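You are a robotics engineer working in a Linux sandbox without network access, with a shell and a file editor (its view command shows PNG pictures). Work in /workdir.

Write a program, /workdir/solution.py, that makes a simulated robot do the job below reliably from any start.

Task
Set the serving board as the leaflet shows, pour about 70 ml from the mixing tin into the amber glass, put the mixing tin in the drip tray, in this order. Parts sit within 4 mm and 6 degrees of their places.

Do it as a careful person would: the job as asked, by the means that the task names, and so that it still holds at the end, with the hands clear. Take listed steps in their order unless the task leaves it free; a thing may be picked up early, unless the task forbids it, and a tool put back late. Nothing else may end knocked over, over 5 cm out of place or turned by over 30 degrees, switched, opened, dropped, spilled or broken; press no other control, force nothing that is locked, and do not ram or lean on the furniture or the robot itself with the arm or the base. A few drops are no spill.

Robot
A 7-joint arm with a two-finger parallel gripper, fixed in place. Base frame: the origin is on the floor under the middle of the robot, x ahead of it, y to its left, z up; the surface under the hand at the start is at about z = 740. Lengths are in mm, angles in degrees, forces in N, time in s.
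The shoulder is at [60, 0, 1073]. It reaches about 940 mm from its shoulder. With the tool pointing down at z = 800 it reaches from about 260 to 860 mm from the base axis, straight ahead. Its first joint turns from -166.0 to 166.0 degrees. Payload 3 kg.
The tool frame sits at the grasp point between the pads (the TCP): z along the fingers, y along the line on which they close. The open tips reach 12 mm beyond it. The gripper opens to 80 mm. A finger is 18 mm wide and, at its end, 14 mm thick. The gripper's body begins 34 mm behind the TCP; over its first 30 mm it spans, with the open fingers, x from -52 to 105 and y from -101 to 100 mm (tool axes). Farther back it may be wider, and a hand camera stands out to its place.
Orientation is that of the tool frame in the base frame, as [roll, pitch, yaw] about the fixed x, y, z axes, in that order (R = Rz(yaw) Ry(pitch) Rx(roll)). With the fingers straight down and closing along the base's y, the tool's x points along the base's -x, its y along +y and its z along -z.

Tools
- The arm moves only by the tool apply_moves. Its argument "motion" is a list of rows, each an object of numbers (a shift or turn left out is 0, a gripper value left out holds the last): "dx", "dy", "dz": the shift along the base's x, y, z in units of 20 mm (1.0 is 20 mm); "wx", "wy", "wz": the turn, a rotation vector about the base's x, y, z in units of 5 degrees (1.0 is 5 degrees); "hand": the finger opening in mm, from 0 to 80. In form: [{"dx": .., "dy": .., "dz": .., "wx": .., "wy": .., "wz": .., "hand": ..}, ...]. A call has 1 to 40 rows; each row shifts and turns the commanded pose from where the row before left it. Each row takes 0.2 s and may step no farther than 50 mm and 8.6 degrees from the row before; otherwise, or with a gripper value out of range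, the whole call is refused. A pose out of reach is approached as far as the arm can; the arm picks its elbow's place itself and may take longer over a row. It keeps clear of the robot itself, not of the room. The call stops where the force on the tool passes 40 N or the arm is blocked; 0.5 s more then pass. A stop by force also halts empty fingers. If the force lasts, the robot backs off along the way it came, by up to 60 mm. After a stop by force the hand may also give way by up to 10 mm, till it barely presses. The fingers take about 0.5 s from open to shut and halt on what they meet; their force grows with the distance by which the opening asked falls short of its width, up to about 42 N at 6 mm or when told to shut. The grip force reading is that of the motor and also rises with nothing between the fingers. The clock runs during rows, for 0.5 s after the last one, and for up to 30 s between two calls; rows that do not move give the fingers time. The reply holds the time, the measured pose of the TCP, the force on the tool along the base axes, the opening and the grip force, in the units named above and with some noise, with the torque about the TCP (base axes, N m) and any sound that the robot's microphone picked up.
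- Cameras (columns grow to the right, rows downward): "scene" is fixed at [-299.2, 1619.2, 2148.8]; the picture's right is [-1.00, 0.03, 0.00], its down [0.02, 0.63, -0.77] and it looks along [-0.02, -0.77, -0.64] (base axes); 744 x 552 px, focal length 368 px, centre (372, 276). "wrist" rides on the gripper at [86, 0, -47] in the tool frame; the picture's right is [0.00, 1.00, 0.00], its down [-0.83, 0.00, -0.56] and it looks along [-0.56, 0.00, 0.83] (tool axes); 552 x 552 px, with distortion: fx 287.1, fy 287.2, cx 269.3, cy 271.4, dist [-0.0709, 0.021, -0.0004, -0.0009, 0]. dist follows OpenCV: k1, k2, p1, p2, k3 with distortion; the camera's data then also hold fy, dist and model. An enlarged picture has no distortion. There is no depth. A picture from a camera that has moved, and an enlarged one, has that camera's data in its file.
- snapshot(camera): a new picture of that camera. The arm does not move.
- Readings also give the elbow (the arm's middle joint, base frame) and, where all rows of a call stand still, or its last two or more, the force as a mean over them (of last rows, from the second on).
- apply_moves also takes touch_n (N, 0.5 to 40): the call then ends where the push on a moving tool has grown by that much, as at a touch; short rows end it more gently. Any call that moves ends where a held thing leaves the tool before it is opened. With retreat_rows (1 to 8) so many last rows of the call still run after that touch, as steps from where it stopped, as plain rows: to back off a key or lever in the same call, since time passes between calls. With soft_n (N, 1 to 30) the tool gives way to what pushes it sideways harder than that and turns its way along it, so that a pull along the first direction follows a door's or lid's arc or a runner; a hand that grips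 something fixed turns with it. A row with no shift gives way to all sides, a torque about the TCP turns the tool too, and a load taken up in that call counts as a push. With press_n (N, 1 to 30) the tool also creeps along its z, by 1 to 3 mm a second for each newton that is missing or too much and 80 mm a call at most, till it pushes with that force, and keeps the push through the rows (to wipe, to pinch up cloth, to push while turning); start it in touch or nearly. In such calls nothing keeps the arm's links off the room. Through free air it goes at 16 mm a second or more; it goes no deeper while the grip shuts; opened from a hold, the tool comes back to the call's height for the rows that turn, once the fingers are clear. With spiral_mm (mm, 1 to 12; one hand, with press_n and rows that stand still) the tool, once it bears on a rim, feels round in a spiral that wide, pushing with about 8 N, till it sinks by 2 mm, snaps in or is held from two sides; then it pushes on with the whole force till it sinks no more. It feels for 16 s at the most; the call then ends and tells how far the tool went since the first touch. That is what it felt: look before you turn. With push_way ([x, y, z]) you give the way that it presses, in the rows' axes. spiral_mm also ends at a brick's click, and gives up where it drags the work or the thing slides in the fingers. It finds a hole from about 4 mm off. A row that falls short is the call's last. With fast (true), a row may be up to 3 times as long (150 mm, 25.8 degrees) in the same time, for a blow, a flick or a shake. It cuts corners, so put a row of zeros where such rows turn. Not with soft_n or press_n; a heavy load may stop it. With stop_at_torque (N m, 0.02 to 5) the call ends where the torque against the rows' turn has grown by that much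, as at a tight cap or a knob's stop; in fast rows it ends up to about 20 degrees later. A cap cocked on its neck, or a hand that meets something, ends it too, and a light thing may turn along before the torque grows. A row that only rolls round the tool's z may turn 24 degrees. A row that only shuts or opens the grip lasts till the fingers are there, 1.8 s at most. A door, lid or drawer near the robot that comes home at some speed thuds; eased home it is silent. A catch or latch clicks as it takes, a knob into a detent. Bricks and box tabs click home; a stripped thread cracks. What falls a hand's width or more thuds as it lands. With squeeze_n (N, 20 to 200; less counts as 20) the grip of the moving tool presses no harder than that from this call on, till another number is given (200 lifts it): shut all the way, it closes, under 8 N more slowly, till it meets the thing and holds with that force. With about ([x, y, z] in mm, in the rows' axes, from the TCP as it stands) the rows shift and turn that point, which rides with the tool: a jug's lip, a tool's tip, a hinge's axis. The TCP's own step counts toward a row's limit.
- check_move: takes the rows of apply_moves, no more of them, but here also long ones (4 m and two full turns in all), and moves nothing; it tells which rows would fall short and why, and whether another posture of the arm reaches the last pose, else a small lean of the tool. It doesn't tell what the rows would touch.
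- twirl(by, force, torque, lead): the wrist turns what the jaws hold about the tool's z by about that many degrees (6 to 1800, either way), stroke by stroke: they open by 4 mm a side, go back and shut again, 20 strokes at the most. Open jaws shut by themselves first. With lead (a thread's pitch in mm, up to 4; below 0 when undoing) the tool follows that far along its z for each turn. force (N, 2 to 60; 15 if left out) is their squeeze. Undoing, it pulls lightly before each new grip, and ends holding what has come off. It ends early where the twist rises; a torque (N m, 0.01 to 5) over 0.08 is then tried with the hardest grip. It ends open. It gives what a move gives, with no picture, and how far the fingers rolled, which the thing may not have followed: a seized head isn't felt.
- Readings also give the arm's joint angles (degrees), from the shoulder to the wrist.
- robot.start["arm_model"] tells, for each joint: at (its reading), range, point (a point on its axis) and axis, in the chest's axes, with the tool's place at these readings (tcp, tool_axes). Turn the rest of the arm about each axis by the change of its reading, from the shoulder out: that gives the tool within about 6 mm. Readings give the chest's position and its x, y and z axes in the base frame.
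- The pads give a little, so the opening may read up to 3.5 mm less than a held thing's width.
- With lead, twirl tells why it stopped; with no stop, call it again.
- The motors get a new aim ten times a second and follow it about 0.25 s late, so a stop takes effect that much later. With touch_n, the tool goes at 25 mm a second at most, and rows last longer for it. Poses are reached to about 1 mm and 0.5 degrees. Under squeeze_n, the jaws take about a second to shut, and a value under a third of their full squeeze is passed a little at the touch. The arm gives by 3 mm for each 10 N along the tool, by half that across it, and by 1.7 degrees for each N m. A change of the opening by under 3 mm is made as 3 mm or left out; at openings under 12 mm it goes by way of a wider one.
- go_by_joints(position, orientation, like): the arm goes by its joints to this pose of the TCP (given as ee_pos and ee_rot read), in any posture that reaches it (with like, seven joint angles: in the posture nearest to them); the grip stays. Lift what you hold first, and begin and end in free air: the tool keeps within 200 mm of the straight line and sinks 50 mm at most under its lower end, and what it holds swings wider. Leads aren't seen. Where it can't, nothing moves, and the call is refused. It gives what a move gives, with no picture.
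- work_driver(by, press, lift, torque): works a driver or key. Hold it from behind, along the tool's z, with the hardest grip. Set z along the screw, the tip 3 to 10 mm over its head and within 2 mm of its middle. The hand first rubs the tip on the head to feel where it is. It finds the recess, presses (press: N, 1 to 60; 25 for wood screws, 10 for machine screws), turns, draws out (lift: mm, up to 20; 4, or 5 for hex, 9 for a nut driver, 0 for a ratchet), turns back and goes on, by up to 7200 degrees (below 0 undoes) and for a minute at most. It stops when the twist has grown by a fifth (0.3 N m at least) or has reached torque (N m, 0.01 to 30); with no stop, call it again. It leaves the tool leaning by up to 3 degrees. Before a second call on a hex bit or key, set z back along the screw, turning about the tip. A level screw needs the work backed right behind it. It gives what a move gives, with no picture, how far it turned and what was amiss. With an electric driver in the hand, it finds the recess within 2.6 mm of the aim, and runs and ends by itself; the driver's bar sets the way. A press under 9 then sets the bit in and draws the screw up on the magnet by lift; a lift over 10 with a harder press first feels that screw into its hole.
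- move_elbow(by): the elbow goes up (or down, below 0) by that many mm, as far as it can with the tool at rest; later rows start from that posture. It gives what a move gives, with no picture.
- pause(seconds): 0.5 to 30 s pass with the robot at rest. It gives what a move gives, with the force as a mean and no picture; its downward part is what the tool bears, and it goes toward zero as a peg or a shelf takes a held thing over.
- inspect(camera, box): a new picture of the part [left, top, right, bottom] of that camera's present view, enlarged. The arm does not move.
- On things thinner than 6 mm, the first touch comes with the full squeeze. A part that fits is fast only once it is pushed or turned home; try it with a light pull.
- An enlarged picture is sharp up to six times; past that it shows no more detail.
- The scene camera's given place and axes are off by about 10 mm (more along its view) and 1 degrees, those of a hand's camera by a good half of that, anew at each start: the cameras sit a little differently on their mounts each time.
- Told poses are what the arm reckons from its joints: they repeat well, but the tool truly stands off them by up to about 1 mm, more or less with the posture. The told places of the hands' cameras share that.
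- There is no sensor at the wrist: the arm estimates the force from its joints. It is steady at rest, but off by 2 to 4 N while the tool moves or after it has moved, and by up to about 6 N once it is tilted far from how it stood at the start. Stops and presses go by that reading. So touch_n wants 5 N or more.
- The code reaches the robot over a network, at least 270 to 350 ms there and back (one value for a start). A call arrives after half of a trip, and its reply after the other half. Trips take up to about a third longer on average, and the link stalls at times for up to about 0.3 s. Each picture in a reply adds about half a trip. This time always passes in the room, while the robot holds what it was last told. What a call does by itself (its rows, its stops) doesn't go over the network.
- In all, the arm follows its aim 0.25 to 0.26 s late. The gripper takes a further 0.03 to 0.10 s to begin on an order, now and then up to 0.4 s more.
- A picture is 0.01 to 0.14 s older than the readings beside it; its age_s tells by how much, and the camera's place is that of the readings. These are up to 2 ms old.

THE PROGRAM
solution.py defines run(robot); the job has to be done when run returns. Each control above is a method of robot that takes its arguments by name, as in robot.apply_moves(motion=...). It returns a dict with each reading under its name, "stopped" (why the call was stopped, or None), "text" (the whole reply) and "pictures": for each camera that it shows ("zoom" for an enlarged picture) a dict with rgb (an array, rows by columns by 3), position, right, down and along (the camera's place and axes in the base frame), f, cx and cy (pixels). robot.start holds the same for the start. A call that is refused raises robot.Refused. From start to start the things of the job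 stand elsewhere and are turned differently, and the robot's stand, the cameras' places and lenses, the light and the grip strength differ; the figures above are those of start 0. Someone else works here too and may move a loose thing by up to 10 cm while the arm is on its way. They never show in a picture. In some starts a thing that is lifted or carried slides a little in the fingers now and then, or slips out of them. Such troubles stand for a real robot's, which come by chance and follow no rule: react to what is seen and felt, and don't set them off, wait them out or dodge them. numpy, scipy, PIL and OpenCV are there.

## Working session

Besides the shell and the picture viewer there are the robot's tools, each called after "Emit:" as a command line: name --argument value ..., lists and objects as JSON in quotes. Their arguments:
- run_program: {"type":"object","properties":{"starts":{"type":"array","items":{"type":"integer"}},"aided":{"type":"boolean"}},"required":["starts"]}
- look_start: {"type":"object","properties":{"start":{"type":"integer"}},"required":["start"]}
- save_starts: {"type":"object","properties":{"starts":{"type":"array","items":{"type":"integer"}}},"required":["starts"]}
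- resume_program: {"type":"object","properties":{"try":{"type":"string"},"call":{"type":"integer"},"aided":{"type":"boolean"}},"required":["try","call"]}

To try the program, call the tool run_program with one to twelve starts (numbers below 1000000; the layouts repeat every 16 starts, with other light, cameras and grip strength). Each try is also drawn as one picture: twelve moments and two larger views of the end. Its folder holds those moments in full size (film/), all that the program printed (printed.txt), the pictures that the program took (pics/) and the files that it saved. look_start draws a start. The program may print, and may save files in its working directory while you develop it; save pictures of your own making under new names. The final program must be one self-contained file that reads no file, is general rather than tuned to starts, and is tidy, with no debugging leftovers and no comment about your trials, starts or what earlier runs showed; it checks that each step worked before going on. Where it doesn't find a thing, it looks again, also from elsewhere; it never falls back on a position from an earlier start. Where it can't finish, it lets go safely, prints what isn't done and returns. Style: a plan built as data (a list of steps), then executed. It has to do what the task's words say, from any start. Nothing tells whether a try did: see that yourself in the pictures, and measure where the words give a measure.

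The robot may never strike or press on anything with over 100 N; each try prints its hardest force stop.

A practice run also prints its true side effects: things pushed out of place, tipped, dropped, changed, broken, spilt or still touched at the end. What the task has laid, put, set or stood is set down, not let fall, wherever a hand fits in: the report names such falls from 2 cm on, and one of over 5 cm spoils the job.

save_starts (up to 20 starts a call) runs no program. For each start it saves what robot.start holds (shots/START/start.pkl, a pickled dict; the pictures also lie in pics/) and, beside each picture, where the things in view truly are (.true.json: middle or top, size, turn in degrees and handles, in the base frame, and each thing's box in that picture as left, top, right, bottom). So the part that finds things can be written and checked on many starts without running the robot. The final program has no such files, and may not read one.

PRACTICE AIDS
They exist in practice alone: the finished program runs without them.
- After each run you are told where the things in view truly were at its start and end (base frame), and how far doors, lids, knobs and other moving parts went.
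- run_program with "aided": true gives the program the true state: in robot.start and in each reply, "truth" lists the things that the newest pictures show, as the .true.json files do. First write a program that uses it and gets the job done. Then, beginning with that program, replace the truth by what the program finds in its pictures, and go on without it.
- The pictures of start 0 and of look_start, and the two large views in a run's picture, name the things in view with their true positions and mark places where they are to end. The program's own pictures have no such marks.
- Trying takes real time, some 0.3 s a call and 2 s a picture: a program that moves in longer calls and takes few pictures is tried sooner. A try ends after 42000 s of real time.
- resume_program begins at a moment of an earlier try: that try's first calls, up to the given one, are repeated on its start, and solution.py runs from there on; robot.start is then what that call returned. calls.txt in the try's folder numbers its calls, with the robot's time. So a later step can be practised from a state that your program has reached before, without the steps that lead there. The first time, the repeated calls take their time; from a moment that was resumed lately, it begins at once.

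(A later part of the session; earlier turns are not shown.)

```bash
cd /workdir; cat src/70_skills.py
```

```text
# ---------------------------------------------------------------------------------------------
# Taking, setting down and pouring
# ---------------------------------------------------------------------------------------------

@dataclass(frozen=True)
class Grip:
    """The openings on the way to a thing, asked for on it and read on it, how far below its top
    the pads reach, and how far past its place it may be pushed when it is set down."""
    wide: float
    shut: float
    width: float
    reach: float
    push: float = 3.0


GRIPS = {"soda glass": Grip(78.0, 0.0, 57.5, 32.0), "amber glass": Grip(78.0, 0.0, 57.5, 32.0),
         "mixing tin": Grip(78.0, 0.0, 53.3, 32.0), "strainer": Grip(76.0, 0.0, 58.0, 12.5),
         "ice block": Grip(44.0, 0.0, 28.1, 18.0), "lime": Grip(68.0, 50.7, 49.8, 9.5, 0.0)}
LEANS, SLANTS = np.arange(-30.0, 41.0, 10.0), np.arange(-36.0, 37.0, 8.0)
SIDE_LEAN, SIDE_OFFSET, SIDE_APPROACH = 70.0, (4.0, 0.0, 55.0), 30.0
SIDE_TURNS = (-120.0, -105.0, -90.0, -75.0, -60.0, -45.0, 70.0, 85.0, 100.0, 115.0, 130.0)
UNFIT = -7.0
CARRY, GENTLY = dict(speed=200.0, spin=40.0), dict(speed=120.0, spin=25.0)
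# A glass is rocked by this angle. Its ice slides at a stop from this many mm a row on, and by this
# share of each further mm.
ROCKING, SLIDE_FROM, SLIDE_GAIN = 25.0, 28.0, 0.7
# The lip stays this far short of the strainer's middle, the tin this far over its rim, and this much
# liquid stays in the tin over what a level surface at the lip would leave.
LIP_SHORT, LIP_GAP, CLING = 9.0, 6.0, 17.0


def grip_of(name):
    return GRIPS[name.rstrip(" 0123456789")]


def pad_drop(lean):
    """How far the lowest corner of a pad lies under the TCP."""
    return TIP * np.cos(np.radians(lean)) + PAD_HALF_WIDTH * abs(np.sin(np.radians(lean)))


def stand_off(pose):
    """From where the hand comes to a grip at this pose, once it is down at its height."""
    return pose.shifted(-SIDE_APPROACH * (pose.lean > 58) * level(pose.heading))


class Pouring:
    """The tin's poses over the strainer's mouth, as low as the tin and the hand can go."""
    ROLLS = np.arange(1.0, 91.0, 3.0)

    def __init__(self, hold, mouth):
        self.hold, self.mouth, needs = hold, mouth, []
        skin = np.vstack([hold.load, HAND_SKIN, finger_skin(2 * TIN)])
        for pose in (self.lip_at_mouth(0.0, roll) for roll in self.ROLLS):
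            x, y, z = (pose.point + skin @ pose.axes.T - mouth).T
            beside = np.maximum(np.hypot(x, y) - STRAINER - 3, 0)
            needs.append((LIP_GAP - beside ** 3 / 3 - z).max())
        self.lifts = (needs - 2.5 * abs(self.ROLLS - self.ROLLS[:, None])).max(1)

    def lip_at_mouth(self, heading, roll):
        pose, way = self.hold.pose_for(self.mouth, heading, roll=roll), np.copysign(90 - SKEW, -roll)
        lip = self.hold.frame(pose.axes) @ (TIN * level(way))
        return pose.shifted(-LIP_SHORT * level(heading + way) - lip)

    def pose(self, heading, roll):
        lift = np.interp(abs(roll), self.ROLLS, self.lifts)
        return self.lip_at_mouth(heading, roll).shifted(lift * UP)


class Planner:
    """Chooses holds and poses that the arm reaches with ease and that leave the hand room."""

    def __init__(self, scene):
        self.scene, self.linkage, self.tried = scene, scene.arm.linkage, []

    def turn(self, pose):
        return wrap(pose.heading - self.linkage.bearing(pose.point))

    def top_holds(self, name):
        """Holds from above, as deep as the pads may reach and the gripper's body allows. A glass
        with ice is held so that the camera sees into it."""
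        leans = LEANS[LEANS >= 20] if name in self.scene.ice_in else LEANS
        radians = np.radians(leans)
        room = (28 - kind_of(name).radius * abs(np.sin(radians))) / np.cos(radians)
        depths = np.minimum(grip_of(name).reach - pad_drop(leans), room)
        return [Hold(name, lean, depth * UP) for lean, depth in zip(leans, depths)]

    def poses(self, hold, thing):
        """The poses in which the hand has this hold on the thing where it is."""
        if hold.makeshift:
            return [hold.pose_for(thing.top, thing.yaw - hold.lie[0])]
        if thing.tilt:
            return [hold.pose_for(thing.top, thing.yaw, thing.tilt),
                    hold.pose_for(thing.top, thing.yaw + 180, -thing.tilt)]
        square = kind_of(hold.name).period or hold.name in self.scene.ice_in
        headings = thing.yaw + np.arange(0.0, 360.0, 90.0 if square else 15.0)
        if hold.sideways:
            headings = self.linkage.bearing(thing.top) + np.array(SIDE_TURNS)
        return [hold.pose_for(thing.top, heading) for heading in headings]

    def rate(self, name, groups, *without):
        """Rates groups of poses, all of one size."""
        poses, room = sum(groups, []), self.scene.room(name, *without)
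        rating = rate_poses(self.linkage, room, poses, grip_of(name).wide)
        if poses[0].lean > 58:
            behind = [stand_off(pose) for pose in poses]
            rating = np.minimum(rating, rate_poses(self.linkage, room, behind, grip_of(name).wide))
        else:
            rating -= [0.05 * abs(p.lean - 10) + 2 * (p.lean < -5) - 0.003 * abs(self.turn(p))
                       for p in poses]
        return (rating - self.worn(poses)).reshape(len(groups), -1)

    def worn(self, poses):
        """What poses lose for being like those that have been tried in this step."""
        return [3.0 * sum(apart(p.point, old.point) < 20 and abs(wrap(p.heading - old.heading)) < 40
                          for old in self.tried) for p in poses]

    def under(self, thing):
        """The trays that the thing is in."""
        return [tray for tray in FLOORS.keys() & self.scene.things.keys() - {"board"}
                if self.scene.within(tray, thing.top)]

    def top_grip(self, name, goal, onto=None, *without):
        """The rating, hold and pose of the grip from above that suits the goal too."""
        holds = self.top_holds(name)
        picks = [self.poses(hold, self.scene[name]) for hold in holds]
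        picking = self.rate(name, picks, *self.under(self.scene[name]), *without)
        putting = self.rate(name, [self.poses(hold, goal) for hold in holds], onto, *without)
        rating = np.minimum(picking.max(1), putting.max(1))
        best = rating.argmax()
        return rating[best], holds[best], picks[best][picking[best].argmax()]

    def makeshift_grip(self, name, *without):
        """The rating, hold and pose of the best grip at a slant, for a block or a toppled thing."""
        thing = self.scene[name]
        ways = list(itertools.product(range(0, 360, 180 if thing.tilt else 90), SLANTS, LEANS))
        holds = [Hold(name, lean, 4 * UP + 6 * bool(thing.tilt) * level(side + slant),
                      (side + slant, thing.tilt)) for side, slant, lean in ways]
        picks = [self.poses(hold, thing) for hold in holds]
        rating = self.rate(name, picks, *self.under(thing), *without)[:, 0]
        best = np.argmax(rating - [0.15 * abs(slant) for _, slant, _ in ways])
        return rating[best], holds[best], picks[best][0]

    def best_grip(self, step, *without):
        """The best grip on any thing that would do for the step; a makeshift one only at need."""
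        scene, goal = self.scene, step.goal(self.scene)
        names = [name for name in scene.things if name.rstrip(" 0123456789") == step.name]
        plans = [self.top_grip(name, goal, step.onto, *without) for name in names or [step.name]]
        if all(rating < 0 for rating, *_ in plans):
            others = [self.makeshift_grip(name, *without) for name in names
                      if scene[name].tilt or kind_of(name).period]
            plans += [(min(rating - 2, 0), hold, pose) for rating, hold, pose in others]
        return max(plans, key=lambda plan: plan[0])

    def roomy(self, name, places):
        """Those of the places at which the thing could be taken well."""
        groups = [[pose for hold in self.top_holds(name)[::2] for pose in self.poses(hold, place)]
                  for place in places]
        return [place for place, rating in zip(places, self.rate(name, groups)) if rating.max() > 8]

    def put_down(self, goals, *onto):
        """The rating, goal and pose that are best for the thing in the hand."""
        hold, here = self.scene.hold, self.scene.arm.pose
        groups = [self.poses(hold, goal) for goal in goals]
        rating = self.rate(hold.name, groups, *onto)
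        if hold.sideways:
            rating[:, np.sign(SIDE_TURNS) != np.sign(self.turn(here))] = -np.inf
        liking = rating - 0.5 * np.sqrt(np.arange(len(goals)))[:, None]
        row, column = np.unravel_index(liking.argmax(), rating.shape)
        return rating[row, column], goals[row], groups[row][column]

    def pours(self, hold):
        """For each way that the hand may point: the rating, heading and side of the best pour."""
        scene = self.scene
        mouth, room = scene["strainer"].top, scene.room(hold.name, "amber glass", "strainer")
        ways = list(itertools.product(np.arange(-130.0, 131.0, 10.0), (-1, 1)))
        bearing, rolls = self.linkage.bearing(mouth), (1.0, 25.0, 45.0, 56.0, 66.0, 76.0, 86.0)
        pouring = Pouring(hold, mouth)
        poses = [pouring.pose(bearing + turn, side * roll) for turn, side in ways for roll in rolls]
        ratings = rate_poses(self.linkage, room, poses, 2 * TIN, hold.load, scene.room(hold.name))
        ratings = ratings.reshape(-1, len(rolls)).min(1)
        return {way: max((rating, bearing + turn, side) for rating, (turn, side) in zip(ratings, ways)
                         if turn * way > 0) for way in (-1, 1)}

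    def side_grip(self, places):
        """The rating, place and pose that are best for taking the tin from the side to pour."""
        hold = Hold("mixing tin", SIDE_LEAN, np.array(SIDE_OFFSET))
        groups, pours = [self.poses(hold, place) for place in places], self.pours(hold)
        rating = self.rate(hold.name, groups)
        rating = np.minimum(rating, [pours[np.sign(turn)][0] for turn in SIDE_TURNS]) + rating / 100
        row, column = np.unravel_index(rating.argmax(), rating.shape)
        return rating[row, column], places[row], hold, groups[row][column]


class Worker:
    """Carries out the steps, and checks each part of them."""

    def __init__(self, robot):
        self.arm = Arm(robot)
        self.scene = Scene(self.arm)
        self.planner = Planner(self.scene)
        self.origin, self.first_volume, self.homes = None, None, {}

    def pace(self):
        hold = self.scene.hold
        return GENTLY if hold and hold.name in ("mixing tin", *self.scene.ice_in) else CARRY

    def come_over(self, pose):
        self.planner.tried.append(pose)
        self.arm.travel(pose.raised_to(TRAVEL_HEIGHT), **self.pace())
        self.scene.check_neighbours()

    def rise(self):
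        pose = self.arm.pose
        if not self.scene.hold and pose.point[2] < TABLE + TIN_HEIGHT:
            pose = stand_off(pose)
        self.arm.move(pose, pose.raised_to(max(TRAVEL_HEIGHT, pose.point[2])), **self.pace())

    def holds_on(self):
        """Whether the thing is still in the hand. A soft thing cannot be felt there."""
        grip = grip_of(self.scene.hold.name)
        return self.scene.check_hold() if grip.shut else self.arm.opening > 0.7 * grip.width

    def see_hold(self):
        """Notes how the thing sits in the hand. Ice only has to be there, as it is let fall."""
        name = self.scene.hold.name
        if not self.holds_on():
            raise Trouble(f"the {name} has left the hand")
        if not (grip_of(name).shut or name.startswith("ice") or self.scene.hold.makeshift):
            self.scene.check_hold()

    def let_go(self):
        scene, name = self.scene, self.scene.hold.name
        scene.things[name], scene.hold = scene.held(), None
        self.arm.grip(grip_of(name).wide)

    def take(self, hold, planned):
        """Looks closely at a thing, grips it, lifts it a little and makes sure of the hold."""
        arm, scene, name, grip = self.arm, self.scene, hold.name, grip_of(hold.name)
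        thought, hover = scene[name], stand_off(planned)
        peak = scene.hull(name)[:, 2].max()
        arm.grip(grip.wide)
        self.come_over(hover)
        arm.move(hover.raised_to(peak + max(45, 105 - (hover.axes @ CAMERA_AT)[2])))
        thing = scene.examine(name)
        period = 360.0 if thing.tilt else kind_of(name).period
        turn = wrap(thing.yaw - thought.yaw, period) if period else 0.0
        if apart(thing.top, thought.top) > 9 or abs(thing.tilt - thought.tilt) + abs(turn) > 12:
            raise Trouble(f"the {name} has shifted")
        pose = hold.pose_for(thing.top, planned.heading + turn, hold.lean - planned.lean)
        arm.settle(stand_off(pose).raised_to(peak + 24))
        if apart(scene.confirm(name, scene.picture(thing.top, 100.0)).top, thing.top) > 5:
            raise Trouble(f"the {name} has shifted")
        if arm.feel_down(pose.point[2]) or (hold.sideways and arm.feel_to(pose)):
            raise Trouble(f"the hand met something on its way to the {name}")
        arm.settle(pose)
        (arm.pinch if grip.shut else arm.grip)(grip.shut)
        if abs(arm.opening - grip.width) > (12 if hold.makeshift else 3):
            arm.grip(grip.wide)
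            raise Trouble(f"the fingers did not close well on the {name}")
        scene.hold, self.origin, depth = hold, scene.things.pop(name), hold.offset[2]
        hold.lean += pose_of(*arm.measured()).lean - pose.lean
        arm.move(pose.shifted(45 * UP), **GENTLY)
        self.see_hold()
        if depth - hold.offset[2] > 0.5 * grip.reach:
            arm.feel_down(pose.point[2])
            self.let_go()
            raise Trouble(f"the {name} has slid too far in the fingers")

    def lower(self, goal, heading):
        """Lowers the held thing till it bears, and lets go once it is down at the goal."""
        arm, scene, name = self.arm, self.scene, self.scene.hold.name
        pose = scene.hold.pose_for(goal.top, heading)

        def short():
            return scene.held().top[2] - goal.top[2]

        arm.settle(pose.shifted(30 * UP))
        arm.feel_down(pose.point[2] - grip_of(name).push, step=2.5)
        if short() > 3:
            self.see_hold()
        if short() > 5 and name.endswith("glass"):
            arm.press_down(force=8.0, spiral=4.0)
        if short() > 5:
            raise Missing(f"the {name} does not go down to its place")
        self.let_go()
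        scene[name].top[2] = goal.top[2]

    def spots(self, name, near):
        """Free places on the table for a thing, the nearest first."""
        spots = sorted(self.scene.free_spots(name), key=lambda spot: apart(spot, near))
        if not spots:
            raise Trouble(f"there is no free place for the {name}")
        kind, hold = kind_of(name), self.scene.hold
        height, tilt = kind.toppled if hold and hold.lie[1] else (kind.height, 0.0)
        return [Thing(spot + height * UP, 50.0 * count, tilt) for count, spot in enumerate(spots)]

    def set_aside(self, places=None):
        """Sets the held thing down by feel; at or near where it was, unless places are given."""
        arm, name = self.arm, self.scene.hold.name
        places = places or [self.origin][bool(self.origin.tilt):] + self.spots(name, self.origin.top)
        rating, _, pose = self.planner.put_down(places[:160], *self.planner.under(places[0]))
        if rating < UNFIT:
            raise Trouble(f"the hand has no room to set the {name} down")
        arm.travel(pose.raised_to(TRAVEL_HEIGHT), **self.pace())
        arm.move(pose.shifted(35 * UP), **self.pace())
        arm.feel_down(pose.point[2] - 2 * grip_of(name).push, step=2.5)
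        self.let_go()
        self.rise()

    def move_tin_clear(self, *busy):
        """Stands the tin where it is easy to take from the side, and far from the busy places."""
        spots = self.spots("mixing tin", self.scene["board"].top)[:240]
        for berth in (150.0, 120.0, 90.0, 0.0):
            far = [spot for spot in spots if all(apart(spot.top, at) >= berth for at in busy)]
            rating, place, *_ = self.planner.side_grip(far[::1 + len(far) // 80] or spots[-1:])
            if rating > 3:
                break
        self.take(*self.planner.top_grip("mixing tin", place)[1:])
        self.set_aside([place])

    def shift(self, hold, pose):
        """Takes a thing as it can be taken, and lays it where there is room for a proper grip."""
        self.take(hold, pose)
        self.set_aside(self.planner.roomy(hold.name, self.spots(hold.name, self.origin.top)[:120]))

    def fetch(self, step):
        """Sees to it that the hand holds the step's thing in a way that suits its goal."""
        scene, planner, goal = self.scene, self.planner, step.goal(self.scene)
        if scene.hold:
            if (scene.hold.name.startswith(step.name) and not scene.hold.makeshift
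                    and planner.put_down([goal], step.onto)[0] > 3):
                return
            self.set_aside()
        for _ in range(3):
            rating, hold, pose = planner.best_grip(step)
            if rating < 3 and planner.best_grip(step, "mixing tin")[0] > rating + 3:
                waiting = scene.things.keys() - scene.placed.keys() - {*FLOORS, "mixing tin"}
                self.move_tin_clear(goal.top, *(scene[name].top for name in waiting))
            elif rating < UNFIT:
                break
            elif hold.makeshift:
                self.shift(hold, pose)
            else:
                return self.take(hold, pose)
        raise Missing(f"the hand has no room for the {step.name}")

    def aim(self, step):
        """Brings the held thing over its goal and looks at both. Gives the hand's heading."""
        scene, kind = self.scene, kind_of(step.name)
        _, goal, pose = self.planner.put_down([step.goal(scene)], step.onto)
        self.come_over(pose)
        self.arm.move(pose.shifted(160 * UP), **self.pace())
        self.see_hold()
        if not scene.hold.sideways:
            view = scene.picture(goal.top - kind.height * UP, 2 * kind_of(step.onto).radius + 40)
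            scene.things[step.onto] = scene.confirm(step.onto, view)
        return pose.heading

    def look_down_on(self, point, height=TRAVEL_HEIGHT):
        """Brings the camera straight above the point, with the hand turned little."""
        arm = self.arm
        poses = [Pose(at_height(point, height), arm.pose.heading + turn, lean)
                 for turn in sorted(range(-150, 181, 30), key=abs) for lean in (20.0, 34.0, 5.0)]
        poses = [pose.shifted(-pose.axes @ CAMERA_AT * [1, 1, 0]) for pose in poses]
        rating = np.minimum(rate_poses(arm.linkage, self.scene.room(), poses, arm.opening), 9)
        pose = poses[np.argmax(rating - self.planner.worn(poses))]
        arm.travel(pose)
        self.planner.tried.append(pose)

    def put(self, step):
        scene = self.scene
        self.fetch(step)
        heading = self.aim(step)
        self.lower(step.goal(scene), heading)
        self.rise()
        self.look_down_on(scene[step.name].top)
        if step.onto in FLOORS:
            view = scene.picture(scene[step.onto].top, 2 * kind_of(step.onto).radius + 40)
            scene.things[step.onto] = scene.confirm(step.onto, view)
        view = scene.picture(scene[step.name].top, 110.0)
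        seen, goal = scene.confirm(step.name, view, rise=True), step.goal(scene)
        scene.things[step.name] = scene.confirm(step.name, view)
        if apart(seen.top, goal.top) > step.slack or abs(seen.top[2] - goal.top[2]) > 7:
            raise Missing(f"the {step.name} stands off its place")
        scene.placed[step.name] = self.homes[step.name] = step

    def drop(self, step):
        """Lets an ice block into a glass from just above the rim, as the fingers do not fit in."""
        arm, scene = self.arm, self.scene
        self.fetch(step)
        heading = self.aim(step)
        pose = scene.hold.pose_for(step.goal(scene).top, heading)
        pose = pose.raised_to(scene[step.onto].top[2] + pad_drop(pose.lean) + 2.5)
        arm.settle(pose.shifted(30 * UP))
        if arm.feel_down(pose.point[2]) and self.holds_on():
            raise Missing(f"the ice block does not pass the rim of the {step.onto}")
        arm.true_up(pose)
        scene.hold = None
        scene.ice_in[step.onto] = scene.ice_in.get(step.onto, 0) + 1
        arm.grip(grip_of(step.name).wide)

    def rock_ice(self):
        """Rocks the held glass, which squares its ice and lines it up against one wall."""
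        arm, name = self.arm, self.scene.hold.name
        here, linkage = arm.pose.raised_to(TRAVEL_HEIGHT), arm.linkage
        point = linkage.at_reach(here.point, min(apart(here.point, linkage.shoulder), 600.0))
        pose = Pose(point, linkage.bearing(point) + np.copysign(90, self.planner.turn(here)),
                    self.scene.hold.lean)
        arm.travel(pose, **GENTLY)
        for _ in range(4):
            swings = ROCKING * np.sin(np.arange(1, 81) * np.pi / 10)
            arm.run([replace(pose, lean=pose.lean + swing) for swing in swings])
            self.see_hold()
            pose.lean = self.scene.hold.lean
            arm.move(pose)
            block = self.scene.top_block(name)
            if abs(wrap(block.yaw - pose.heading, 90)) < 3.5:
                break
        return block

    def centre_ice(self, block):
        """Slides the ice to the held glass's middle: the glass gathers speed and stops short."""
        arm, middle, threshold = self.arm, self.arm.pose, SLIDE_FROM
        for _ in range(10):
            distance = np.linalg.norm(block.top)
            if distance < 1.4:
                break
            way = -block.top / distance
            stride = way * min(threshold + distance / SLIDE_GAIN, 48.0)
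            arm.move(middle.shifted(-1.5 * stride), **GENTLY)
            arm.run([middle.shifted(share * stride) for share in (-1.3, -0.9, -0.3, 0.5, 1.5)])
            block = self.scene.top_block(self.scene.hold.name)
            threshold -= 0.4 * (block.top @ way) / SLIDE_GAIN

    def right_ice(self, step):
        """Sees to it that the ice in a glass lies in its middle and square with the board."""
        scene, name, home = self.scene, step.onto, self.homes[step.onto]
        for attempt in range(4):
            if name not in scene.placed:
                self.put(home)
            self.look_down_on(scene[name].top, scene[name].top[2] + 45)
            block = scene.top_block(name)
            distance, turn = np.linalg.norm(block.top), wrap(block.yaw - scene["board"].yaw, 90)
            if block.score > 0.75 and distance < 2.9 and abs(turn) < 4.5:
                return
            if attempt == 3:
                print(f"The ice in the {name} stays {distance:.0f} mm and {turn:.0f} degrees off.")
                return
            del scene.placed[name]
            scene[name].yaw = scene["board"].yaw
            self.fetch(home)
            self.centre_ice(self.rock_ice())

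    def take_tin_from_side(self):
        if self.scene.hold:
            self.set_aside()
        rating, _, hold, pose = self.planner.side_grip([self.scene["mixing tin"]])
        if rating < 7:
            self.move_tin_clear()
            rating, _, hold, pose = self.planner.side_grip([self.scene["mixing tin"]])
        if rating < 0:
            raise Missing("the hand has no room to pour with the mixing tin")
        self.take(hold, pose)

    def volume_in_tin(self):
        self.arm.wait(1.0)
        self.see_hold()
        tin = self.scene.held()
        return volume_seen(self.scene.picture(tin.top - 15 * UP, 90.0).hidden_by([]), tin)

    def tip(self, heading, side, volume, keep):
        """Rolls the tin over the strainer till it would keep that much, and back upright."""
        arm, scene = self.arm, self.scene
        first, last = tilt_keeping(volume) - 6, tilt_keeping(keep)

        def poses(tilts):
            pouring = Pouring(scene.hold, scene["strainer"].top)
            return [pouring.pose(heading, side * max(tilt, 1e-3)) for tilt in tilts]

        def eased(start, end, rows):
            return start + (end - start) * (1 - np.cos(np.linspace(0, np.pi, rows + 1)[1:])) / 2

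        arm.travel(poses([0.0])[0], **GENTLY)
        stopped = arm.follow(poses(eased(0.0, first, 16)))
        if not stopped and scene.check_hold():
            flow = np.linspace(first, last, 2 + int((last - first) / 1.2))
            stopped = arm.follow(poses([*flow, *[last] * 10, *eased(last, 0.0, 19)]))
        if abs(arm.pose.roll) > 1:
            arm.follow(poses(eased(abs(arm.pose.roll), 0.0, 19)))
            raise Trouble(f"the pour was broken off ({stopped or 'the tin is not seen well'})")

    def pour(self, step):
        scene = self.scene
        if not (scene.hold and scene.hold.sideways):
            self.take_tin_from_side()
        volume = self.volume_in_tin()
        self.first_volume = self.first_volume or volume
        wanted = max(self.first_volume - step.volume, 0.0)
        keep = wanted - CLING
        _, heading, side = self.planner.pours(scene.hold)[np.sign(self.planner.turn(self.arm.pose))]
        for _ in range(3):
            if volume < wanted + 4:
                print(f"Poured {self.first_volume - volume:.0f} ml.")
                return
            self.tip(heading, side, volume, keep)
            volume = self.volume_in_tin()
            keep -= volume - wanted
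        raise Trouble("too little comes out of the tin")

    def recover(self, survey):
        """Brings the hand back to a safe height, and looks at the table anew if that is asked."""
        arm, scene = self.arm, self.scene
        if scene.hold:
            arm.wait(0.6)
            if not self.holds_on():
                arm.grip(grip_of(scene.hold.name).wide)
                scene.things[scene.hold.name], scene.hold = self.origin, None
        self.rise()
        if survey:
            if scene.hold:
                self.set_aside()
            scene.survey()
```

```bash
cd /workdir; cat dev/hooks.py dev/force_ice.py dev/mk.sh dev/inhand.py dev/pics.py dev/lib.py dev/rock0.py; ls dev runs
```

```text
# ---- practice hooks ----
import pickle as _pk, time as _tm, traceback as _tb
_NAMES={'serving board':'board','garnish lime':'lime','cone strainer':'strainer'}
_LOG=[]; _ST={'truth':[], 't':0, 'tag':'', 'n':0}
np.set_printoptions(precision=1,suppress=True,linewidth=200)
def _true(name,near):
    base=name.rstrip(' 0123456789'); c=[t for t in _ST['truth'] if _NAMES.get(t['name'],t['name'])==base and 'centre' in t]
    return min(c,key=lambda t:np.linalg.norm(np.array(t['centre'])-near)) if c else None
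def _cmp(name,thing):
    mid=kind_of(name).middle(thing); t=_true(name,mid)
    return '' if t is None else f" err {mid-t['centre']} yaw {wrap(thing.yaw-t['yaw'],90):.0f} tilt {t['tilt']}"
def _say(*a): print(f"   [{_ST['t']:.0f}|{_ST['n']}]",*a,flush=True)
class _Proxy:
    def __init__(s,r): s.r=r; s.start=r.start; s.Refused=r.Refused
    def __getattr__(s,k):
        f=getattr(s.r,k)
        def g(**kw):
            r=f(**kw); _ST['n']+=1; _ST['truth']=r.get('truth',_ST['truth']); _ST['t']=r.get('t',_ST['t']); _ST['last']=r
            if k=='go_by_joints': _say('joints',np.round(_ST.get('j',[0]*7)),np.round(r['joint angles']),np.round(np.subtract(r['ee_pos'],kw['position']),1))
            _ST['j']=r.get('joint angles',_ST.get('j'))
            if r.get('stopped'): _say('stopped:',r['stopped'][8:60],r.get('contact_force'),r.get('ee_pos'))
            if r.get('sound'): _say('sound',r['sound'])
            return r
        return g
def _wrap(cls,name,after=None,before=None):
    f=getattr(cls,name)
    def g(self,*a,**k):
        old=_ST['tag']; _ST['tag']=name if name!='picture' else old
        if before: before(self,*a,**k)
        try: r=f(self,*a,**k)
        finally: _ST['tag']=old
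        if after: after(self,r,*a,**k)
        return r
    setattr(cls,name,g)
def _pic(s,v,*a,**k):
    p=dict(list(_ST['last']['pictures'].values())[-1]); p['rgb']=cv2.imencode('.jpg',p['rgb'],[cv2.IMWRITE_JPEG_QUALITY,97,cv2.IMWRITE_JPEG_SAMPLING_FACTOR,cv2.IMWRITE_JPEG_SAMPLING_FACTOR_444])[1]
    _LOG.append(dict(tag=_ST['tag'],n=_ST['n'],t=_ST['t'],pic=p,hiding=v.hiding,mount=s.mount,truth=_ST['truth'],reading={k:x for k,x in s.arm.reading.items() if k not in('pictures','truth')},
        things={k:t.row for k,t in s.things.items()},hold=s.hold and (s.hold.name,s.hold.lean,s.hold.offset.copy(),s.held().row)))
_wrap(Scene,'picture',_pic)
_wrap(Scene,'survey',lambda s,r:_say('survey mount',s.mount,{k[:3]+k[-2:]:round(t.score,2) for k,t in s.things.items()}))
_wrap(Scene,'examine',lambda s,r,n:_say('examine',n,f'{s[n].score:.2f}',s[n].row,_cmp(n,s[n])))
_wrap(Scene,'confirm',lambda s,r,n,v,**k:_say('confirm',n,f'{r.score:.2f}',r.row,_cmp(n,r)))
_wrap(Scene,'check_hold',lambda s,r:_say('hold',r,s.hold.offset,round(s.hold.lean,1),'op',s.arm.opening,s.arm.reading['gripper_force'],'top',s.held().top,_cmp(s.hold.name,s.held())))
_wrap(Scene,'check_neighbours')
_wrap(Worker,'take',before=lambda w,h,p:_say('take',h.name,h.offset,'lean',round(p.lean),'turn',round(w.planner.turn(p)),'lie',h.lie))
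_wrap(Worker,'volume_in_tin',lambda w,r:_say('volume',round(r,1)))
_wrap(Worker,'tip',before=lambda w,h,s,v,k:_say('tip turn',round(wrap(h-w.arm.linkage.bearing(w.scene['strainer'].top))),s,round(tilt_keeping(v),1),round(tilt_keeping(k),1)))
_wrap(Worker,'put')
_wrap(Arm,'pinch',lambda a,r,o:_say('pinch',a.opening,a.reading['gripper_force']))
def _ice(w,r,step):
    g=_true(step.onto,w.scene[step.onto].top); b=w.scene['board']
    if g: _say('ice',[(list(np.round((np.array(t['centre'])-g['centre'])@turned(b.yaw,0.).T,1).tolist()),round(wrap(t['yaw']-b.yaw,90)),t['tilt']) for t in _ST['truth'] if t['name']=='ice block' and apart(t['centre'],g['centre'])<25])
_wrap(Worker,'right_ice',_ice); _wrap(Worker,'drop')
def _tb_(s,r,n):
    g=s.held() if s.hold else s[n]; tg=_true(n,g.top); e=''
    if tg:
        c=sorted([t for t in _ST['truth'] if t['name']=='ice block' and apart(t['centre'],tg['centre'])<25 and abs(t['centre'][2]-tg['centre'][2])<60],key=lambda t:t['centre'][2]); h=g.yaw if s.hold else s['board'].yaw
        e=' true '+' '.join('%.0f,%.0f/%.0f'%(*(np.subtract(t['centre'],tg['centre'])@turned(h,0.).T)[:2],wrap(t['yaw']-h,90)) for t in c)
        e='%.1f,%.1f/%.0f'%(*(r.top@turned(h,0.).T)[:2],wrap(r.yaw-h,90))+e
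    _say('block','held' if s.hold else 'down',f'{r.score:.2f}',e)
_wrap(Scene,'top_block',_tb_)
def _tu(a,r,g): h=pose_of(*a.measured()); _say('true_up',_ST['n']-_ST['n0'],'%.2f %.2f'%(h.lean-g.lean,h.roll),h.point-g.point)
_wrap(Arm,'true_up',_tu,before=lambda a,g:_ST.update(n0=_ST['n']))
_wrap(Worker,'let_go',before=lambda w:_say('release',w.scene.held().top,_cmp(w.scene.hold.name,w.scene.held()),'j',np.round(w.arm.reading['joint angles'][:3])))
PLAN=[replace(s,skill=getattr(Worker,s.skill.__name__)) for s in PLAN]
_wrap(Worker,'__init__',lambda w,r,robot:_ST.update(w=w))
_run=run
def _side_views(w):
    G=w.scene['amber glass'].top; K=w.arm.linkage; _ST['tag']='glass side'; n=0
    for da in (180,130,230,90,270):
        hd=K.bearing(G)+da; p=Pose(G+UP*110+250*level(hd)-tool_axes(hd,-20.)@CAMERA_AT,hd,-20.)
        if n<3 and K.ease([p,p.raised_to(1050)])>3: w.arm.travel(p); w.scene.picture(G-UP*85,130.); n+=1
    w.rise()
def run(robot):
    global PLAN
    PLAN=[s for i,s in enumerate(PLAN) if i in STEPS]
    try:
        _run(_Proxy(robot))
        if 16 in STEPS and not _ST['w'].scene.hold: _side_views(_ST['w'])
    except Exception: _tb.print_exc(); print(_tb.format_exc())
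    finally: _pk.dump(_LOG,open('log.pkl','wb'))
_tu0=Arm.true_up; _rng=np.random.default_rng(int(_tm.time()))
def _bad(a,g):
    off=level(_rng.uniform(0,360))*_rng.uniform(2.5,4.5); g=replace(g.shifted(off),heading=g.heading+_rng.choice([0,1,1])*_rng.uniform(-30,30)); a.move(g)
Arm.true_up=_bad
#!/bin/bash
# mk.sh            -> clean solution ; mk.sh 'range(12)' [extra.py] -> with hooks
cd /workdir; cat src/*.py > solution.py
if [ -n "$1" ]; then cat dev/hooks.py $2 >> solution.py; echo "STEPS=list($1)" >> solution.py; fi
python -m py_compile solution.py && wc -l solution.py
import sys,glob,pickle; sys.path.insert(0,'dev')
from pics import *
mount=load('017_start3')[-1]['mount']; ims=[]
for r in pickle.load(open('runs/027_start3/pics.pkl','rb')):
    A=Rotation.from_euler('xyz',r['reading']['ee_rot'],degrees=True).as_matrix(); pt=np.array(r['reading']['ee_pos']); hold=Hold(*r['hold']); F=hold.frame(A)
    v=View(r['pic'],[pt+b@A.T for b in hand_bodies(r['reading']['opening'])],mount)
    g0=Thing(pt+F@hold.offset,azimuth_of(F[:,0])); g=refine([v],KINDS['soda glass'],g0.row,CLOSE)
    T=r['truth']; tg=[t for t in T if t['name']=='soda glass'][0]; tc=max([t for t in T if t['name']=='ice block' and apart(t['centre'],tg['centre'])<25 and t['centre'][2]>900],key=lambda t:t['centre'][2])
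    aside=np.arange(-9,9.1,.5); goal=Thing(g.top+(GLASS_FLOOR+3*ICE-GLASS_HEIGHT)*UP,g0.yaw); out=''
    for K in (ICE_FROM_ABOVE,KINDS['ice block']):
        P=spread(goal.row,aside,aside,0,np.arange(-45,45,3.),0); S=K.line_score([v],P,0.4)
        f=refine([v],K,P[S.argmax()],(0.4,))
        far=(np.hypot(*(P[:,:2]-f.top[:2]).T)>2.5)|(abs(wrap(P[:,3]-f.yaw,90))>7)
        d=(f.top-g.top)@F; td=np.subtract(tc['centre'],tg['centre'])@F
        out+=' | %.2f %.2f'%(S.max(),S[far].max())+f' err {(d-td)[:2]} yaw {wrap(f.yaw-tc["yaw"],90):.1f}'
    print((g.top-g0.top)@F,td[:2],out)
    v.rgb=v.rgb.copy(); ims.append(cv2.resize(v.rgb,(420,420),interpolation=cv2.INTER_AREA))
grid([ims[i] for i in (0,1,3,10,11,12)],3)
import sys; sys.path.insert(0,'/workdir/dev')
from lib import *
def rec_view(r):
    p=dict(r['pic']); p['rgb']=cv2.imdecode(p['rgb'],1); return View(p,r['hiding'],r['mount'])
def draw(v,thing,kind,col):
    im=v.rgb
    for u in v.pixels(thing.points(np.vstack(kind.lines)[:,:3])): cv2.circle(im,(int(round(u[0]*4)),int(round(u[1]*4))),6,col,-1,cv2.LINE_AA,2)
def thing_of(row): return Thing(np.array(row[:3]),row[3],row[4])
if __name__=='__main__':
    ims=[]
    for a in sys.argv[1:]:
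        n,ns=a.split(':'); log=load(n)
        for r in log:
            if str(r['n']) in ns.split(',') or r['tag'] in ns.split(','):
                v=rec_view(r); v.rgb=v.rgb.copy(); v.rgb[v.clear==0]//=2
                if r['hold'] and r['tag']=='check_hold': draw(v,thing_of(r['hold'][3]),kind_of(r['hold'][0]),(255,0,255))
                im=cv2.resize(v.rgb,(400,400),interpolation=cv2.INTER_AREA); cv2.putText(im,f"{n[4:]} {r['n']} {r['tag']}",(4,14),0,.5,(0,255,255)); ims.append(im)
    grid(ims[:16],4); print(len(ims))
import glob,sys,pickle,time
for f in sorted(glob.glob('/workdir/src/*.py')): exec(compile(open(f).read(),f,'exec'))
import truth
from PIL import Image
np.set_printoptions(precision=1,suppress=True,linewidth=220)
from data import *
import os
def view_of(r,mount):
    R=Rotation.from_euler('xyz',r['ee_rot'],degrees=True).as_matrix(); p=np.array(r['ee_pos'])
    return View(list(r['pictures'].values())[-1] if r['tag']!='start' else r['pictures']['wrist'],[p+b@R.T for b in hand_bodies(r['opening'])],mount)
def mount_of(n,log):
    f=f'/workdir/runs/{n}/mount.npy'
    if not os.path.exists(f): np.save(f,fit_mount([view_of(r,np.zeros(6)) for r in log if r['tag']=='survey']))
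    return np.load(f)
NAMES={'serving board':'board','garnish lime':'lime','cone strainer':'strainer','ice block':'ice'}
def truth_of(log,upto=None):
    T={};ice=[]
    for r in log[:upto]:
        I=[t for t in r['truth'] if t['name']=='ice block']
        if len(I)>=len(ice): ice=I
        for t in r['truth']:
            if 'centre' in t: T[NAMES.get(t['name'],t['name'])]=t
            elif 'top' in t and 'drip tray' not in T: T['drip tray']=dict(centre=[*t['top'][:2],746.],size=[110,110,12],yaw=t['yaw'],tilt=0,foot_top_z=[740,752])
    return T,ice
def top_of(t): return at_height(t['centre'],t['foot_top_z'][1])

import traceback as _tb, pickle as _pk
_PICS=[]
def run(robot):
    try: _go(robot)
    except Exception: print(_tb.format_exc()[-500:])
    _pk.dump(_PICS,open('pics.pkl','wb'))
def _setup(robot,glass='soda glass',lean=30.):
    class R:
        start=dict({'chest position':[0,0,1073.],'chest axes':np.eye(3),'ee_pos':[0,0,0],'ee_rot':[0,0,0]},arm_model=_MODEL); Refused=robot.Refused
        def __getattr__(s,k): return getattr(robot,k)
    arm=Arm(R()); arm.wait(0.5); arm.aim=arm.measured(); T=robot.snapshot(camera='wrist')['truth']; K=arm.linkage
    g=[t for t in T if t['name']==glass][0]; b=[t for t in T if t['name']=='serving board'][0]
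    G=np.array(g['centre']); hold=[h for h in top_holds(glass) if h.lean==lean][0]
    p=max((hold.pose_for(G+70*UP,b['yaw']+90*k) for k in (1,3)),key=lambda p:K.ease([p,p.raised_to(1050)]))
    arm.grip(78); arm.travel(p.shifted(40*UP)); assert not arm.feel_down(p.point[2]); arm.settle(p); arm.grip(0); arm.move(p.raised_to(1060),speed=100.)
    P=Pose(K.at_reach(arm.pose.point,560.),K.bearing(p.point)+90*np.sign(wrap(p.heading-K.bearing(p.point))),lean); print('ease',K.ease([replace(P,lean=lean+d) for d in (-35,0,35)]))
    arm.move(P,speed=100.)
    def state(tag,pic=False):
        r=robot.inspect(camera='wrist',box=[126,230,426,530]) if pic else arm.reading
        T=r['truth']; g=[t for t in T if t['name']==glass][0]; pt,A=arm.measured(); A=hold.frame(A)
        if pic: _PICS.append(dict(pic=r['pictures']['zoom'],truth=T,reading={k:arm.reading[k] for k in('ee_pos','ee_rot','opening')},hold=(hold.name,hold.lean,hold.offset)))
        cs=sorted([t for t in T if t['name']=='ice block' and np.linalg.norm(np.subtract(t['centre'],g['centre']))<50],key=lambda t:np.subtract(t['centre'],g['centre'])@A[:,2])
        print(tag.ljust(14),'  '.join('%+.0f,%+.0f/%+.0f'%(*(np.subtract(t['centre'],g['centre'])@A)[:2],wrap(t['yaw']-P.heading,90)) for t in cs),'| g',g['tilt'],np.round((g['centre']-pt)@A).astype(int).tolist())
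    X,Y=level(P.heading),level(P.heading+90)
    def rock(a,n,rows,**k):
        arm.aim=arm.measured(); t=np.arange(1,2*n*rows+1)/rows*np.pi
        s=arm.follow([replace(P,lean=lean+a*np.sin(x)) for x in t],**k); 
        if s: print(s[:60])
        state(f'rock {a} {n} {rows}',True)
    def jerk(D,v,**k):
        r=np.array([.2,.4,.6,.8,1]); arm.aim=arm.measured(); q=P.shifted(-1.5*D*v); arm.move(q,speed=100.)
        arm.follow([q.shifted(D*v*s) for s in np.cumsum(r)]); state(f'jerk {D@X:.0f},{D@Y:.0f} {v}',True)
    state('start',True)
    return arm,P,state,rock,jerk,X,Y
dev:
armmodel.py
cal0.py
cal1.py
cams.py
carve_test.py
cat.py
collect.py
data.py
drop1.py
drop2.py
drop3.py
dropshow.py
dropshow2.py
dropshow3.py
ed.py
exam.py
find2.py
find3.py
find_test.py
fing.pkl
fing0.py
fing1.py
fing2.py
fing3.py
force_ice.py
glassvol.py
hand.py
hold0.py
hold1.py
hold2.py
hooks.py
ice0.py
ice1.py
ice_eval.py
inhand.py
lev3.py
lib.py
m0.png
m1.png
m2.png
m3.png
meas.py
meas2.py
mech.py
mech2.py
mech3.py
mk.sh
mont.py
pics.py
plan_test.py
replay.py
rim.py
rock0.py
shake0.py
show.py
t1.py
truth.py
v.png
v1.png
v2.png
v3.png

runs:
002_start0
003_start0
004_start0
005_start0
006_start1
007_start1
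008_start1
009_start0
009_start2
009_start3
009_start7
010_start17
010_start20
010_start21
010_start22
010_start24
010_start25
010_start26
010_start27
010_start28
010_start29
010_start30
010_start31
011_start17
011_start31
012_start17
012_start19
012_start20
012_start21
012_start26
012_start27
012_start31
012_start38
013_start0
013_start1
013_start3
013_start7
014_start0
014_start2
014_start3
014_start5
015_start0
015_start2
015_start3
015_start5
016_start0
016_start3
016_start5
017_start0
017_start1
017_start21
017_start27
017_start3
017_start7
018_start1
018_start21
018_start7
019_start0
019_start3
019_start7
020_start0
020_start1
020_start5
020_start7
021_start21
022_start21
023_start0
023_start7
024_start0
024_start16
024_start23
024_start7
025_start21
026_start0
026_start7
027_start3
028_start0
029_start2
029_start4
029_start6
029_start8
```

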